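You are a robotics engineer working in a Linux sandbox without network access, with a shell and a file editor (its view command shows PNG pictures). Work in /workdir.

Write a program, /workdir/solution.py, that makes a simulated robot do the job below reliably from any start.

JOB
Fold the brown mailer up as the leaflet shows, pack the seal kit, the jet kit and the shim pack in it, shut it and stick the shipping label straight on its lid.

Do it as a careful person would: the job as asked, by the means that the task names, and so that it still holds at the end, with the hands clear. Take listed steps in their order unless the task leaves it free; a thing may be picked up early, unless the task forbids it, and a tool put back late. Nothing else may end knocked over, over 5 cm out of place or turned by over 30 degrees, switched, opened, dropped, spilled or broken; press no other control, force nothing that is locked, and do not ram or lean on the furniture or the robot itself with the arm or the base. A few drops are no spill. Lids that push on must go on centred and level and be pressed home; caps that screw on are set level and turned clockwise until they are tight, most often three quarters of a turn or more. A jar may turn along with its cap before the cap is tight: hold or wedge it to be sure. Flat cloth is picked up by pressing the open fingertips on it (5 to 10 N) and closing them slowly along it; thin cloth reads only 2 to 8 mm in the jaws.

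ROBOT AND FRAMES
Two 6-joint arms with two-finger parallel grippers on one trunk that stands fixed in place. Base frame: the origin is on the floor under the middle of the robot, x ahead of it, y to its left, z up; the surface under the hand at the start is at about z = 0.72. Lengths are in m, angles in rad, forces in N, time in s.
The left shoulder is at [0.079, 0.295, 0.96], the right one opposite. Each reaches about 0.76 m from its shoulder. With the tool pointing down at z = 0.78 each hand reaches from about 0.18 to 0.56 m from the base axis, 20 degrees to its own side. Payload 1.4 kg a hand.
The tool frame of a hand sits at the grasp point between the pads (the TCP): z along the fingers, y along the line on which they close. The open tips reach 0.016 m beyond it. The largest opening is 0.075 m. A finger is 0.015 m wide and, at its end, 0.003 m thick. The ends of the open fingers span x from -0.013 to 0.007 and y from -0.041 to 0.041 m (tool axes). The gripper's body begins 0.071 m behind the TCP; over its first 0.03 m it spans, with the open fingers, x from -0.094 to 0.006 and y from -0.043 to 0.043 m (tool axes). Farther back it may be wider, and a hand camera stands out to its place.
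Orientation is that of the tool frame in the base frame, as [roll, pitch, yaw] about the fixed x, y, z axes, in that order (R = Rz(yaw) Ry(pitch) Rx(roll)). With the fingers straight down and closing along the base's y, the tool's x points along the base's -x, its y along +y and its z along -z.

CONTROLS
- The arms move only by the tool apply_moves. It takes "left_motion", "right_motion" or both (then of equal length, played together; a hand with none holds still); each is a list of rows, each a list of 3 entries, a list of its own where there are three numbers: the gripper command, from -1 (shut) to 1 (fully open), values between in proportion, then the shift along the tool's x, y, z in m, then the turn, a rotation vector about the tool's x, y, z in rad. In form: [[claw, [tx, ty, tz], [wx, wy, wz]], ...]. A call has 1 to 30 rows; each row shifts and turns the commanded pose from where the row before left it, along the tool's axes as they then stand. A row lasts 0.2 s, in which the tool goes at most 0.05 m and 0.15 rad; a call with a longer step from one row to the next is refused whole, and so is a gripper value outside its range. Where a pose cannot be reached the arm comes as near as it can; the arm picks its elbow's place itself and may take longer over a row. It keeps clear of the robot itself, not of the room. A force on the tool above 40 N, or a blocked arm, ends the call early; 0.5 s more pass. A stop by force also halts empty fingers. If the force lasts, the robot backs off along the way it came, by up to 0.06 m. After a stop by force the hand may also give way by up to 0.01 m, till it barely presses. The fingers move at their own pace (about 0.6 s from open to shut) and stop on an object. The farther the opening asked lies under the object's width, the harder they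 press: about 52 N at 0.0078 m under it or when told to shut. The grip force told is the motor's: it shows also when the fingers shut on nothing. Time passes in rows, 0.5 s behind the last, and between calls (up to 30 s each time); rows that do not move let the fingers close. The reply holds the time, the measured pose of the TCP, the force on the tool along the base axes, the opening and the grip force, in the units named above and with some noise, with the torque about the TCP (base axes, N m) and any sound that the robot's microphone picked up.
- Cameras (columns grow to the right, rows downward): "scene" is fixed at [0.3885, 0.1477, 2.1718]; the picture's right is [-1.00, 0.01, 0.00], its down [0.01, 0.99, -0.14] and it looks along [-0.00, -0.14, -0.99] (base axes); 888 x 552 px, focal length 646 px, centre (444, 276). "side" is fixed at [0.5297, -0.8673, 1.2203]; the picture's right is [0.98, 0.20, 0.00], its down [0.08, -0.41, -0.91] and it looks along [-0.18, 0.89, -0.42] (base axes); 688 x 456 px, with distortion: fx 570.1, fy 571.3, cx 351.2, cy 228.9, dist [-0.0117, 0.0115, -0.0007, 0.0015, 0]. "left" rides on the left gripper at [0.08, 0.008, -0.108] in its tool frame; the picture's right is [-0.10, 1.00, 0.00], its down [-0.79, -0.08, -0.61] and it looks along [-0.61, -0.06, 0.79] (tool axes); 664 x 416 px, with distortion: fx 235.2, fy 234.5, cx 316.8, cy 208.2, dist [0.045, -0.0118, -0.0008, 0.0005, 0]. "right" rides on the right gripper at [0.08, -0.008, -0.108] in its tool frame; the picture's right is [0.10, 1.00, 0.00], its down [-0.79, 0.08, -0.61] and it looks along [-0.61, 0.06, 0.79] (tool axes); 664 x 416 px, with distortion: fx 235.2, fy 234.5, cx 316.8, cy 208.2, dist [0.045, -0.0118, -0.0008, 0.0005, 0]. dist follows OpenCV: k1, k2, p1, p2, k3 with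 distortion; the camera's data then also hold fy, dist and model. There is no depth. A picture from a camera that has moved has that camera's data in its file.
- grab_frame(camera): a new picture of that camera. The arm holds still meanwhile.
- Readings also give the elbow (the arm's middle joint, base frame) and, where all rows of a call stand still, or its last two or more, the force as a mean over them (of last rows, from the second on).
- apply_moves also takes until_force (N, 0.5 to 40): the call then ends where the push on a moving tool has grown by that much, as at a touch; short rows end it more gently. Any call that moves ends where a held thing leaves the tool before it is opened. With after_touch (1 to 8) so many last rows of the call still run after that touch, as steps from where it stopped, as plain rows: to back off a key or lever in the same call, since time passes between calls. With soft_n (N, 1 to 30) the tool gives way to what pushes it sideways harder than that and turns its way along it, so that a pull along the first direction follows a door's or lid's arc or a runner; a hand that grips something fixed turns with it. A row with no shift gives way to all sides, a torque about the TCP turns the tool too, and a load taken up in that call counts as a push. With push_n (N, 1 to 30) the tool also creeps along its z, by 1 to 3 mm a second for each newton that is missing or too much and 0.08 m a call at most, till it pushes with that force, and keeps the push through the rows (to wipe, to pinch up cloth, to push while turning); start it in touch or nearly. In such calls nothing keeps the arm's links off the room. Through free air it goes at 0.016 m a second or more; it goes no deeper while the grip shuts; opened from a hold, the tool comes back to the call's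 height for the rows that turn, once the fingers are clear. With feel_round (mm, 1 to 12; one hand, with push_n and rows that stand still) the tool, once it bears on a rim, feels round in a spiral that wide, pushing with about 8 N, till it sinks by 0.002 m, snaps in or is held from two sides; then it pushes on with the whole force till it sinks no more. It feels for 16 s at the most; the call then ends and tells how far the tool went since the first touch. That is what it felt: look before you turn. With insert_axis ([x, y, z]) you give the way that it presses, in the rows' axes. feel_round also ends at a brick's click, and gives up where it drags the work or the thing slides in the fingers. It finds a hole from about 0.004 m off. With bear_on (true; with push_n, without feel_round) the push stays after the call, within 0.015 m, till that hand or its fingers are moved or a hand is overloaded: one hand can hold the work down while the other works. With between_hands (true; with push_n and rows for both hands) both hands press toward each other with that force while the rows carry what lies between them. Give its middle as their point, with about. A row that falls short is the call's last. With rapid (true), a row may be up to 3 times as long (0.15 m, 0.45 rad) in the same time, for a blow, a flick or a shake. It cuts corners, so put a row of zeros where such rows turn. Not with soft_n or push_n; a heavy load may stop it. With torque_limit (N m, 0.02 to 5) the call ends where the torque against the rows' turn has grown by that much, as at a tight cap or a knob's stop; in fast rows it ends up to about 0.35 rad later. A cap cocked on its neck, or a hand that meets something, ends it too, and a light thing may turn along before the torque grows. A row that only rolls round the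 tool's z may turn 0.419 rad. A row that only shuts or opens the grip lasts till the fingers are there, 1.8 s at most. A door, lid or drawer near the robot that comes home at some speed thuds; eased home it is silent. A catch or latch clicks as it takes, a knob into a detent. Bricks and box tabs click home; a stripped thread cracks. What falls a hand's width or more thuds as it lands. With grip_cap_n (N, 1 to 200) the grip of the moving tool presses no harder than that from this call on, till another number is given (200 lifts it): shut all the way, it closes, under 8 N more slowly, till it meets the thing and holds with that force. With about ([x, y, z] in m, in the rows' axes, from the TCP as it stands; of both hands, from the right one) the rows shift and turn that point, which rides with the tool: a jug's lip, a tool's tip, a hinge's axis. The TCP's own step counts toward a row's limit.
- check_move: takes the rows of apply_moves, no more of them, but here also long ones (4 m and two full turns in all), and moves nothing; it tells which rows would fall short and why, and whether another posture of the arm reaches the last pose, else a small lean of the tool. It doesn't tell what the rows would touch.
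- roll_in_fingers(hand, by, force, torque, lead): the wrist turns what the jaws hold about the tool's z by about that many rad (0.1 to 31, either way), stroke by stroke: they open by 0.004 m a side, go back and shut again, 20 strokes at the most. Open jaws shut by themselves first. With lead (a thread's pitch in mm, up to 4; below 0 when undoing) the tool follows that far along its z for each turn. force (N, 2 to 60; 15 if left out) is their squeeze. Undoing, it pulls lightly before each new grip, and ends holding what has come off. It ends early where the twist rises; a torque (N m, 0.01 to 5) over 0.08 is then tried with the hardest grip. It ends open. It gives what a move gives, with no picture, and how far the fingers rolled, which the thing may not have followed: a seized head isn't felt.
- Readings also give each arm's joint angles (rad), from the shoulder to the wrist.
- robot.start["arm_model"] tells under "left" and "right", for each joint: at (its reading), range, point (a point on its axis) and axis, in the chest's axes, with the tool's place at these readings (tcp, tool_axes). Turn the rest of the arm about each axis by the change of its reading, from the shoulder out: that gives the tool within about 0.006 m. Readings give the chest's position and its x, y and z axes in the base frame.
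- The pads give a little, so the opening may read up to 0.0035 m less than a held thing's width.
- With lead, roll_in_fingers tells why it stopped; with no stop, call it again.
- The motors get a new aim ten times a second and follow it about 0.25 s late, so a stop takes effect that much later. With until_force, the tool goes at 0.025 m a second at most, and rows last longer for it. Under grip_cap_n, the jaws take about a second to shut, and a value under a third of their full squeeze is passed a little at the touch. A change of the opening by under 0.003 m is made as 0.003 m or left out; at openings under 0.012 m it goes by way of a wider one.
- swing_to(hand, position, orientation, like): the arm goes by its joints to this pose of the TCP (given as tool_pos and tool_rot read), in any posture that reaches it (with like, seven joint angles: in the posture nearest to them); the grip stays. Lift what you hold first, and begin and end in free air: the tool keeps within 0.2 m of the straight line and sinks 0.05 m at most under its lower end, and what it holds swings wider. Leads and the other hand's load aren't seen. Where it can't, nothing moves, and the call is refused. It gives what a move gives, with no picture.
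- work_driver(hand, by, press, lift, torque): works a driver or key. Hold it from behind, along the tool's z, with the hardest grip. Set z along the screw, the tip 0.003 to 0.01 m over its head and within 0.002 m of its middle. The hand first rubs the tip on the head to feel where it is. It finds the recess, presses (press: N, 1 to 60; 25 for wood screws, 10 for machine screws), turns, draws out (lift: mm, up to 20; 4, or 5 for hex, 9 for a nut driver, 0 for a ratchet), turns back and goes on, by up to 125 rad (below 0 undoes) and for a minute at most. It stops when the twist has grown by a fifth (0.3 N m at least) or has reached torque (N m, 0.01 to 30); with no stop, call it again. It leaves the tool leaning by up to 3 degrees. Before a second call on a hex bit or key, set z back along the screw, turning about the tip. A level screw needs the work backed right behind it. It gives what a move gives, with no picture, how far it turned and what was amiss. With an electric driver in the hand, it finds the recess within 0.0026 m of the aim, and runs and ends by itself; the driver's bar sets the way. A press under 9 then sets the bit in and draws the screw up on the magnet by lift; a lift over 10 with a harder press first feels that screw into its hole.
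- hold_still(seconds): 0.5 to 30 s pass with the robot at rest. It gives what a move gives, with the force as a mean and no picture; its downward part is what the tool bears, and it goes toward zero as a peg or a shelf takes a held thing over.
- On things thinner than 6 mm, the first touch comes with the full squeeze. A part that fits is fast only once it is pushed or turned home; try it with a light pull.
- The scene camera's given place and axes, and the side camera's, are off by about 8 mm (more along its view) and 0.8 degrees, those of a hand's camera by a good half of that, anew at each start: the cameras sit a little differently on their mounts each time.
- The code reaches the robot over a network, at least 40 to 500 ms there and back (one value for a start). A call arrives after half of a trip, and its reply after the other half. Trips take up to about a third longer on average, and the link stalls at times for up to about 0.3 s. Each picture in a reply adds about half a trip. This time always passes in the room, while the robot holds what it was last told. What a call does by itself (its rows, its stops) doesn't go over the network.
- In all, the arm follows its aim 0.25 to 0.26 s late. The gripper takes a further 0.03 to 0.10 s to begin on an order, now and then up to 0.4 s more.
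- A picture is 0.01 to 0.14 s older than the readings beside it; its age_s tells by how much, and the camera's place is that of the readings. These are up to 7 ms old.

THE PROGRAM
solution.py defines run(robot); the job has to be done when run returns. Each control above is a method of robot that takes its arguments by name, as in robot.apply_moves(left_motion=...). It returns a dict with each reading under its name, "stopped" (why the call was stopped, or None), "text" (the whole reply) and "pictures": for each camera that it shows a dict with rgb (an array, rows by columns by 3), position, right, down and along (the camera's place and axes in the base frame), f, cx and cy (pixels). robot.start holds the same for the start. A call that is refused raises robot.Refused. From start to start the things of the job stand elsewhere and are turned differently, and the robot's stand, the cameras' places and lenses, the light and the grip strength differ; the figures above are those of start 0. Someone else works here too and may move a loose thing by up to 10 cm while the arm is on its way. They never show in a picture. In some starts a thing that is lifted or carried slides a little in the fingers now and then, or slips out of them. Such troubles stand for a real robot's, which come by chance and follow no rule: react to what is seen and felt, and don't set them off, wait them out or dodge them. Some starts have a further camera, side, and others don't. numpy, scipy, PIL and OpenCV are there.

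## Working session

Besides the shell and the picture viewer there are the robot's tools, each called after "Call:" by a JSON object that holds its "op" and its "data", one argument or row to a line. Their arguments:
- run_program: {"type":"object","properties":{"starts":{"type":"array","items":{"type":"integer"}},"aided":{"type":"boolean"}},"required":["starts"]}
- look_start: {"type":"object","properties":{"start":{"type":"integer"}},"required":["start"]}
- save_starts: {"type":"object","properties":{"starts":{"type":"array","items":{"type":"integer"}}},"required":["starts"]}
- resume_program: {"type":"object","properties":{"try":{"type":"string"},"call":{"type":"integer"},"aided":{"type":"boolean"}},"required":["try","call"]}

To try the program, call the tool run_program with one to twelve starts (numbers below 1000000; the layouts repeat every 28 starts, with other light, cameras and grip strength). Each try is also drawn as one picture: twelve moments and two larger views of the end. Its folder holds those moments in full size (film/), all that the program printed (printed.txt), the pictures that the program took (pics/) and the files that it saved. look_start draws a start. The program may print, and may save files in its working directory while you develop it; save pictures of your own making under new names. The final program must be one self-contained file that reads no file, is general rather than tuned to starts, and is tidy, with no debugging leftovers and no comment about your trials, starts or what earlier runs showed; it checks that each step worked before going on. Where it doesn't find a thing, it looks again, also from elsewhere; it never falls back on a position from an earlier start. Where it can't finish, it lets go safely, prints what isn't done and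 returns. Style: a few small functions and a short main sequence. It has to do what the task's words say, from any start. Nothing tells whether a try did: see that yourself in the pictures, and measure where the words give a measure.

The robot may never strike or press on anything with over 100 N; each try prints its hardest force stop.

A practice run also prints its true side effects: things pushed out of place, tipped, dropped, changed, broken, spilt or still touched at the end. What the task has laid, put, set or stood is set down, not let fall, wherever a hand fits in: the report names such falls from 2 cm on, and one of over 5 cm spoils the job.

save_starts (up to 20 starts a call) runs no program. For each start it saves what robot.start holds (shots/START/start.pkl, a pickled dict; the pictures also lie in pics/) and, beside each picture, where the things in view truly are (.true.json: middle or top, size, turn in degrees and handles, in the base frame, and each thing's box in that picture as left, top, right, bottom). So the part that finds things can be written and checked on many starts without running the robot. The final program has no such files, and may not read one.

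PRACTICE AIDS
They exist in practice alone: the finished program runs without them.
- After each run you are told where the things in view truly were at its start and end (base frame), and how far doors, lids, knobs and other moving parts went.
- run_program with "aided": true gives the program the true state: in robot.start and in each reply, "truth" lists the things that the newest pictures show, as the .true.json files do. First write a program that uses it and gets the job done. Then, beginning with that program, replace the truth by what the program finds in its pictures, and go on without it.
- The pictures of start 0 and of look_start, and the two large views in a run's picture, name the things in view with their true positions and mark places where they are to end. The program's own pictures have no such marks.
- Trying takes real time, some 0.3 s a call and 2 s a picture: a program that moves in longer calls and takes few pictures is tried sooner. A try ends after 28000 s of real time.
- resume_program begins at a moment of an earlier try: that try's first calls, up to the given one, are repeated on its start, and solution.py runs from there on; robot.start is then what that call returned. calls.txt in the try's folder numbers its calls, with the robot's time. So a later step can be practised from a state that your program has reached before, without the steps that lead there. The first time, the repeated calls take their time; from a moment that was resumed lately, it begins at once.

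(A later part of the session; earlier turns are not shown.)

```bash
cd /workdir; ls; wc src/*.py
```

```text
dev
pics
runs
shots
solution.py
src
start0
tmp
  174   915  6199 src/a_geo.py
  135   887  6744 src/b_arm.py
  175  1172  8917 src/c_see.py
   93   679  5033 src/d_find.py
  193  1225 10173 src/e_bot.py
  183  1082  8674 src/f_prepare.py
  365  2525 18248 src/g_fold.py
  301  1994 15440 src/h_finish.py
 1619 10479 79428 total
```

```bash
cd /workdir; cat src/a_geo.py src/c_see.py src/d_find.py
```

```text
"""Fold a mailer from its flat blank, pack three kits in it, shut it and label it.

Places on the mailer are given in its own frame: u to the right, v to the back (the lid's side),
z up from the table. A side s is +1 (right) or -1 (left). Angles are in degrees.
"""
import re
from contextlib import suppress
from dataclasses import dataclass, replace

import cv2
import numpy as np
from scipy.spatial.transform import Rotation

TABLE = .72
TIP = .016                                  # the fingertips lie this far beyond the TCP
OPEN = .075
STIFFNESS = np.array([80, 80, 80, 10, 10, 10.])   # of the joints, N m / rad
SAG = np.radians([0, .068, .09, .26, .65, 0])     # of the links, which the motors do not read, rad / N m
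WEIGHTS = np.array([14.4, 9.6, 4.6, 3.9, 6.9])    # of the links from the upper arm out, N
JOINTS = [0, 1, 3, 4, 5, 6]                 # the readings that belong to real joints
HAND = {1: 'right', -1: 'left'}
U, V, Z = np.eye(3)
DOWN = np.diag([-1., 1, -1])
WORLD = (0, 0, 0)
FREE = 35                                   # how far a hand in free air may be turned from what is asked
SQUARE = -90                                # the mailer's yaw when its front faces the robot


class GiveUp(Exception):
    """A step cannot be done."""


class Upset(Exception):
    """A move was cut short or a grip missed: back off, look and try again."""


# ---------------------------------------------------------------- geometry

def sin(a):
    return np.sin(np.radians(a))


def cos(a):
    return np.cos(np.radians(a))


def wrap(a, period=360):
    return (a + period / 2) % period - period / 2


def turn(vector):
    return cv2.Rodrigues(np.array(vector, float))[0]


def turn_vector(R):
    return Rotation.from_matrix(R).as_rotvec()


def rx(a):
    return turn(U * np.radians(a))


def ry(a):
    return turn(V * np.radians(a))


def rz(a):
    return turn(Z * np.radians(a))


def frame(pose):
    """Origin and axes of a pose (x, y, yaw) on the table."""
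    return np.array([pose[0], pose[1], TABLE]), rz(pose[2])


def place(points, pose):
    origin, axes = frame(pose)
    return origin + np.asarray(points) @ axes.T


def rectangle(u0, u1, v0, v1, z=0.):
    return np.array([(u0, v0, z), (u1, v0, z), (u1, v1, z), (u0, v1, z)])


def shoulder(s):
    return np.array([.06, -s * .3])


def across(s, out=0, front=0):
    """The jaws close along u and the hand's back points along v. It leans out to its own side and to the front."""
    return ry(s * out) @ rx(front) @ rz(90) @ DOWN


def along(s, out=0, front=0, yaw=0):
    """The jaws close along v and the hand's back points to the middle, less yaw."""
    return rx(front) @ ry(s * out) @ rz(90 + s * (90 - yaw)) @ DOWN


def heading(direction, lean, tilt=0):
    """The hand's back and its fingers' lean point in that direction; tilt leans it to the right of that."""
    return rz(direction - 90) @ across(1, tilt, lean)


def level(pitch):
    """The fingers point along x, this far below the level, one above the other."""
    return ry(pitch - 90) @ rz(90) @ DOWN


# ---------------------------------------------------------------- the blank

def make_panels():
    """name: (parent, direction across the crease, place of the crease, outline on the flat blank)"""
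    def whole(half):
        return half + [(-u, v) for u, v in half[::-1]]
    panels = {
        'base': (None, U, 0, whole([(.1035, -.0615), (.1035, .0615)])),
        'front wall': ('base', -V, .0615, whole([(.1, -.1325), (.1, -.0615)])),
        'back wall': ('base', V, .0615, whole([(.1, .0615), (.1, .1326)])),
        'lid': ('back wall', V, .1326, whole([(.0915, .1326), (.0915, .2515)])),
        'tuck': ('lid', V, .2515,
                 whole([(.0873, .2515), (.0873, .298), (.085, .307), (.079, .3135), (.069, .316)]))}
    ear = [(.1, .0645), (.158, .0645), (.158, .116), (.134, .13), (.1, .13)]
    inner = [(.2505, .0195), (.2535, .022), (.2535, .043), (.2505, .0455), (.2505, .056), (.181, .0595)]
    wing = [(.0915, .1345), (.11, .1405), (.125, .15), (.141, .167), (.154, .187), (.154, .223), (.0915, .2435)]
    for s, side in HAND.items():
        for name, parent, crease, outline in [
                ('front ear', 'front wall', .1, [(u, -v) for u, v in ear[::-1]]),
                ('back ear', 'back wall', .1, ear),
                ('outer wall', 'base', .1035, rectangle(.1035, .1743, -.0625, .0625)[:, :2]),
                ('wall top', side + ' outer wall', .1743, rectangle(.1743, .181, -.0595, .0595)[:, :2]),
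                ('inner wall', side + ' wall top', .181, [(u, -v) for u, v in inner[::-1]] + inner),
                ('wing', 'lid', .0915, wing)]:
            panels[f'{side} {name}'] = (parent, s * U, crease, [(s * u, v) for u, v in outline][::s])
    return {name: (*p[:3], np.array([(u, v, 0) for u, v in p[3]])) for name, p in panels.items()}


PANELS = make_panels()
HALF = .00135                               # half the card's thickness
LID_TOP = .0725


def panel_frames(folds):
    """Turn and shift of each panel, in the mailer's frame, with the creases at these angles."""
    rocked = rx(-folds.get('base', 0))      # the blank may have rocked back onto its lid
    frames = {'base': (rocked, Z * HALF + (V - rocked @ V) * .0615)}
    for name, (parent, out, crease, _) in list(PANELS.items())[1:]:
        R, t = frames[parent]
        T = turn(np.radians(folds.get(name, 0)) * np.array([out[1], -out[0], 0]))
        frames[name] = R @ T, t + R @ (out - T @ out) * crease
    return frames


def on_panel(name, folds, u, v, z=0):
    R, t = panel_frames(folds)[name]
    return t + R @ [u, v, z]


def outlines(folds):
    return [t + PANELS[name][3] @ R.T for name, (R, t) in panel_frames(folds).items()]


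def make_rim():
    """Points along the panels' edges: panel number, place, direction."""
    rim = []
    for i, (*_, outline) in enumerate(PANELS.values()):
        for a, b in zip(outline, np.roll(outline, -1, 0)):
            length = np.linalg.norm(b - a)
            rim += [(i, a + (b - a) * d / length, (b - a) / length) for d in np.arange(.004, length - .003, .006)]
    return [np.array(column) for column in zip(*rim)]


RIM_PANEL, RIM_POINT, RIM_WAY = make_rim()


# ---------------------------------------------------------------- seeing

GREEN = np.float32([107, 140, 118])         # pictures are balanced so that the table has this colour


class View:
    """A picture, freed of distortion, with its camera. A hand's camera is placed by its arm's readings."""

    def __init__(self, picture, name, arm=None, q=None):
        self.name, self.arm = name, arm
        self.lens = np.array([[picture['f'], 0, picture['cx'] - .5],
                              [0, picture.get('fy', picture['f']), picture['cy'] - .5], [0, 0, 1]])
        rgb = np.ascontiguousarray(picture['rgb'])
        if 'dist' in picture:
            rgb = cv2.undistort(rgb, self.lens, np.array(picture['dist']))
        rgb = cv2.GaussianBlur(rgb.astype(np.float32), (0, 0), .6) + 10
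        table = rgb[(rgb[..., 0] < .9 * rgb[..., 1]) & (rgb[..., 2] < rgb[..., 1])][::7]
        self.rgb = rgb * GREEN / np.median(table, 0) if len(table) > 200 else rgb
        self.tint = np.log(self.rgb[..., 0] / self.rgb[..., 1])
        self.shade = np.log(self.rgb[..., 0])
        self.card = np.clip((self.tint - .04) / .05, 0, 1) - np.clip((-.08 - self.tint) / .08, 0, 1)
        self.p = np.array(picture['position'])
        self.R = np.array([picture[k] for k in ('right', 'down', 'along')]).T
        if arm:
            p, R = arm.chain(q)[:2]
            self.p, self.R, self.q = R.T @ (self.p - p) - TIP * Z, R.T @ self.R, q + arm.sag(q)

    def aim(self, state):
        """Set the camera's true pose from the corrections in state."""
        fix = corrections(state, self.name)
        T = turn(np.radians(fix[3:6]))
        if self.arm:
            p, R = self.arm.chain(self.q + np.radians(fix[6:12]))[:2]
            self.eye, self.axes = fix[:3] + p + R @ (TIP * Z + T @ (self.p + fix[12:])), R @ T @ self.R
        else:
            self.eye, self.axes = fix[:3] + self.p, T @ self.R
        return self

    def rays(self, pixels):
        return np.c_[pixels, np.ones(len(pixels))] @ np.linalg.inv(self.lens).T @ self.axes.T

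    def project(self, points):
        d = (points - self.eye) @ self.axes
        return np.clip(d[..., :2] / np.maximum(d[..., 2:], .005), -9, 9) * self.lens[[0, 1], [0, 1]] + self.lens[:2, 2]

    def mask(self, polygons):
        return fill(self.tint.shape, [self.project(polygon) for polygon in polygons])

    def crop(self, table, limbs):
        """Grey out what lies off the table, and what the arms hide. A limb is a line of points."""
        keep = cv2.dilate(self.mask([np.c_[table[:, 0], np.full(len(table), TABLE)]]), np.ones((41, 41)))
        cv2.polylines(keep, [np.round(self.project(limb)).astype(np.int32) for limb in limbs], False, 0, 50)
        self.rgb[keep == 0], self.tint[keep == 0], self.card[keep == 0] = 100, 0, 0
        return self


def corrections(state, name):
    """Of a camera: shift (3) and turn (3); of a hand's also its arm's joint offsets (6) and its mount's shift (3)."""
    return np.array([state.get((name, i), 0) for i in range(15)])


def fill(shape, polygons):
    mask = np.zeros(shape, np.float32)
    for polygon in polygons:
        cv2.fillPoly(mask, [np.round(polygon * 16).astype(np.int32)], 1, cv2.LINE_8, 4)
    return mask


def sample(image, pixels):
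    return cv2.remap(image, pixels.astype(np.float32), None, cv2.INTER_LINEAR)


def search(view, image, polygons, pose, span, yaws, cell=.004, height=0., border=0):
    """The pose within span of this one at which the polygons cover the most of image, and their mean cover.

    With a border (in cells), what lies in that band around them counts against the pose.
    """
    def flat(points):
        return (view.eye + (points - view.eye) * (view.eye[2] - TABLE - height) / (view.eye[2] - points[:, 2:]))[:, :2]
    shapes = [[(flat(place(p, (*pose[:2], yaw))) - pose[:2]) / cell for p in polygons] for yaw in yaws]
    r, n = int(max(np.abs(p).max() for shape in shapes for p in shape)) + border + 2, int(span / cell)
    steps = np.arange(-r - n, r + n + 1) * cell
    grid = np.stack(np.broadcast_arrays(pose[0] + steps, pose[1] + steps[:, None], TABLE + height), -1)
    top, best = sample(image, view.project(grid)), (-np.inf,)
    for yaw, shape in zip(yaws, shapes):
        mask = fill((2 * r + 1,) * 2, [p + r for p in shape])
        disc = cv2.getStructuringElement(cv2.MORPH_ELLIPSE, (2 * border + 1,) * 2)
        _, score, _, (i, j) = cv2.minMaxLoc(cv2.matchTemplate(top, 2 * mask - cv2.dilate(mask, disc), cv2.TM_CCORR))
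        best = max(best, (score, score / mask.sum(), pose[0] + (i - n) * cell, pose[1] + (j - n) * cell, yaw))
    return np.array(best[2:]), best[1]


def mount_shift(views):
    """How far a hand's camera sits from its nominal place, told by where its pictures show the open fingertips."""
    view, apexes, pixels = views[0], np.array([(.0053, -.0397, 0), (.0053, .0397, 0)]), []
    view.eye, view.axes = view.p, view.R
    for column, row in np.round(view.project(apexes)).astype(int):
        light = np.max([v.rgb[row - 24:row + 28, column - 24:column + 25, 1] for v in views], 0)
        low, high = np.percentile(light, [3, 60])
        dark = np.clip(1.5 - 2 * (light - low) / (high - low), 0, 1)
        width = dark.sum(1)
        above = np.flatnonzero(width[:-5] < 2)
        if not len(above) or width[above[-1] + 1] < 2:
            return np.zeros(3)
        i = above[-1]
        pixels.append((column - 24 + np.average(np.arange(49), weights=dark[i + 1:i + 5].sum(0)),
                       row - 24 + i + (2 - width[i]) / (width[i + 1] - width[i])))
    across = np.vstack([np.cross(ray, np.eye(3)) for ray in view.rays(np.array(pixels))])
    return np.linalg.lstsq(across, (across * np.repeat(apexes - view.p, 3, 0)).sum(1), rcond=None)[0]


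def pose_of(state):
    return np.array([state['x'], state['y'], state['yaw']])


def rim_points(state, shift=0):
    R, t = map(np.array, zip(*panel_frames(state).values()))
    return place(np.einsum('nij,nj->ni', R[RIM_PANEL], RIM_POINT + shift) + t[RIM_PANEL], pose_of(state))


def silhouette(view, state):
    return view.mask([place(outline, pose_of(state)) for outline in outlines(state)])


def edges(view, state, reach):
    """Where the picture shows the mailer's silhouette against the green table, within reach pixels of the model.

    Gives the numbers of the rim points found, their normals in the picture and their places along them.
    """
    a = view.aim(state).project(rim_points(state))
    way, out, up = (view.project(rim_points(state, shift)) - a
                    for shift in (RIM_WAY * .001, np.cross(RIM_WAY, Z) * .001, Z * HALF))
    normal = way[:, ::-1] * [1, -1] / (np.linalg.norm(way, axis=1)[:, None] + 1e-9)
    normal *= np.sign((normal * out).sum(1))[:, None]
    edge = a + normal * np.abs((normal * up).sum(1))[:, None]
    free = sample(silhouette(view, state), (edge + normal * 2.5)[:, None])[:, 0] < .1
    steps = np.arange(-reach - 4, reach + 4.1, .5)
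    tint = sample(view.tint, edge[:, None] + normal[:, None] * steps[:, None])
    windows = np.lib.stride_tricks.sliding_window_view(tint, 17, 1)
    inside, outside = windows[..., :5].mean(-1), windows[..., -5:].mean(-1)
    drop = windows[..., 6:8].mean(-1) - windows[..., 9:11].mean(-1)
    drop = np.where((inside > .06) & (outside < -.12), drop / (1 + .5 * np.abs(steps[8:-8]) / reach), 0)
    i = np.flatnonzero(free & (drop.max(1) > .05))
    j = drop[i].argmax(1)
    share = np.clip((windows[i, j, 4:13] - outside[i, j, None]) / (inside - outside)[i, j, None], 0, 1)
    return i, normal[i], (a[i] * normal[i]).sum(1) + steps[j + 4] + (share.sum(1) - .5) / 2


def fit(views, state, spread, reaches):
    """Adjust the entries of state named in spread (their likely errors) till the model's edges lie on the pictures'.

    Gives the new state and how many edge points agree with it in each view.
    """
    keys, sigma, first, x = list(spread), np.array(list(spread.values())), dict(state), np.zeros(len(spread))

    def moved(x):
        return {**first, **{key: first.get(key, 0) + change for key, change in zip(keys, x * sigma)}}

    def misses(x):
        state = moved(x)
        points = rim_points(state)
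        return [(view.aim(state).project(points[i]) * normal).sum(1) - seen for view, (i, normal, seen) in zip(views, found)]

    for reach in reaches:
        found = [edges(view, moved(x), reach) for view in views]
        miss = np.concatenate(misses(x))
        J = np.array([np.concatenate(misses(x + step * .01)) - miss for step in np.eye(len(x))]).T / .01
        change = np.zeros(len(x))
        for width in np.array([.6, .4, .25, .2, .2]) * reach:
            weighted = J.T / (1 + ((miss + J @ change) / width) ** 2) / 6
            change = -np.linalg.solve(weighted @ J + np.eye(len(x)), weighted @ miss + x)
        x = x + change
    return moved(x), [int((np.abs(miss) < 1.5).sum()) for miss in misses(x)]


# ---------------------------------------------------------------- the other things

def block(length, width, z0, z1, v=0.):
    """The top and the sides of a block whose length lies along its own x."""
    low, top = (rectangle(-length / 2, length / 2, v - width / 2, v + width / 2, z) for z in (z0, z1))
    return [top] + [np.array([low[i - 1], low[i], top[i], top[i - 1]]) for i in range(4)]


KITS = {'seal kit': (.09, .052), 'jet kit': (.085, .05), 'shim pack': (.075, .045)}     # length, width
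KIT_HEIGHT, PLANK, RAIL = .016, .012, .059
BOARD = block(.24, .13, 0, PLANK) + block(.24, .012, 0, .028, RAIL)
FEEDER = rectangle(-.022, .097, -.06, .06)  # seen from the label, whose x points into the feeder
FEEDER_TOP = .075


def colour(view, thing):
    """How much each pixel looks like that thing, from 0 to 1."""
    green_blue, light = np.log(view.rgb[..., 1] / view.rgb[..., 2]), view.rgb.min(-1) / GREEN[1]
    return np.clip({'jet kit': (view.tint - .45) * 5, 'seal kit': (-.37 - view.tint) * 8,
                    'shim pack': np.minimum(green_blue - view.tint - .45, view.tint + .2) * 5,
                    'label': np.minimum((light - 1.15) * 4, (.32 - np.abs(green_blue)) * 10)}[thing], 0, 1)


def locate(view, image, polygons, near, span, yaws, height, border=2):
    """A coarse and then a fine search. Gives the pose and its mean cover."""
    pose, _ = search(view, image, polygons, near, span, yaws, .004, height, border)
    return search(view, image, polygons, pose, .008, pose[2] + np.arange(-6, 6.1), .001, height, 2 * border)


def find_kit(view, kit, near, span, floor=PLANK):
    shape = block(*KITS[kit], floor, floor + KIT_HEIGHT)
    pose, cover = locate(view, colour(view, kit), shape, near, span, np.arange(-90, 90, 6), floor + KIT_HEIGHT)
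    return pose if cover > .3 else None


def find_board(view, state, near, span):
    mailer = cv2.dilate(view.mask([place(outline, pose_of(state)) for outline in outlines(state)]), np.ones((7, 7)))
    wood = np.maximum(view.card, 0) * (1 - mailer)
    wood = cv2.morphologyEx(np.maximum(wood, colour(view, 'seal kit')), cv2.MORPH_CLOSE, np.ones((9, 9))) + np.minimum(view.card, 0)
    pose, cover = locate(view, wood, BOARD, near, span, near[2] + np.arange(-40, 41, 4), PLANK)
    return pose if cover > .5 else None


def board_under_kits(view, state):
    """The kits lie in a row on the board; seen from the jet kit towards the seal kit, the rail is on the left."""
    kits = [find_kit(view, kit, (.5, .3, 0), .3) for kit in KITS]
    if any(kit is None for kit in kits):
        return None
    row = kits[0] - kits[1]
    return find_board(view, state, np.array([*np.median(kits, 0)[:2], np.degrees(np.arctan2(row[1], row[0]))]), .08)


def find_label(view, near, span, swing, height=FEEDER_TOP, least=.6):
    """The label within span and swing of that pose. Its print counts as paper; card and table count against it."""
    white = cv2.morphologyEx(colour(view, 'label'), cv2.MORPH_CLOSE, np.ones((5, 5)))
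    shape = [rectangle(-.045, .045, -.03, .03, height)]
    pose, cover = locate(view, white - (1 - white) * np.abs(view.card), shape, near, span, near[2] + np.arange(-swing, swing, 6), height, 4)
    return pose if cover > least else None


def table_outline(view):
    """The convex outline of the green top."""
    grid = np.stack(np.broadcast_arrays(np.arange(.05, .8, .005), np.arange(-.9, .9, .005)[:, None], TABLE), -1)
    green = (sample(view.tint, view.project(grid)) < -.14).astype(np.uint8)
    _, parts, stats, _ = cv2.connectedComponentsWithStats(cv2.morphologyEx(green, cv2.MORPH_OPEN, np.ones((5, 5))))
    return cv2.convexHull(grid[(parts > 0) & (stats[parts, cv2.CC_STAT_AREA] > 600)][:, :2].astype(np.float32))


def rim_of(outline, pose):
    return place(np.linspace(outline, np.roll(outline, 1, 0), 7).reshape(-1, 3), pose).T[:2]


def feeder_side(label):
    """The y up to which the feeder is in the way of the folding."""
    x, y = rim_of(FEEDER, label)
    return (y - np.maximum(x - .5, 0)).max()


def parking(board, line, table):
    """The nearest pose at which the board is on the table, clear of the folding, and has its kits within reach."""
    def fault(pose):
        x, y = rim_of(BOARD[0], pose)
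        kits = place([(u, -.01, 0) for u in (-.08, 0, .08)], pose)[:, :2] - shoulder(-1)
        radius = np.linalg.norm(kits, axis=1)
        reach = .475 + .1 * np.abs(kits @ [-sin(pose[2]), cos(pose[2])]) / radius
        inset = min(cv2.pointPolygonTest(table, corner[:2], True) for corner in place(BOARD[0], pose))
        return np.maximum([np.minimum(line + .31 - y, .5 - x).max(), (line + .2 - y).max(), (radius - reach).max(),
                           .2 + .1 * abs(sin(pose[2])) - kits[:, 0].min(), -.02 - inset,
                           (x.max() - .61) * (pose != board).any()], 0).sum()
    moves = np.mgrid[-.22:.07:.02, -.04:.25:.02, -60:61:15].reshape(3, -1).T.round(3)
    return board + min(moves, key=lambda move: 20 * fault(board + move) + np.linalg.norm(move * [1, 1, .002]))
```

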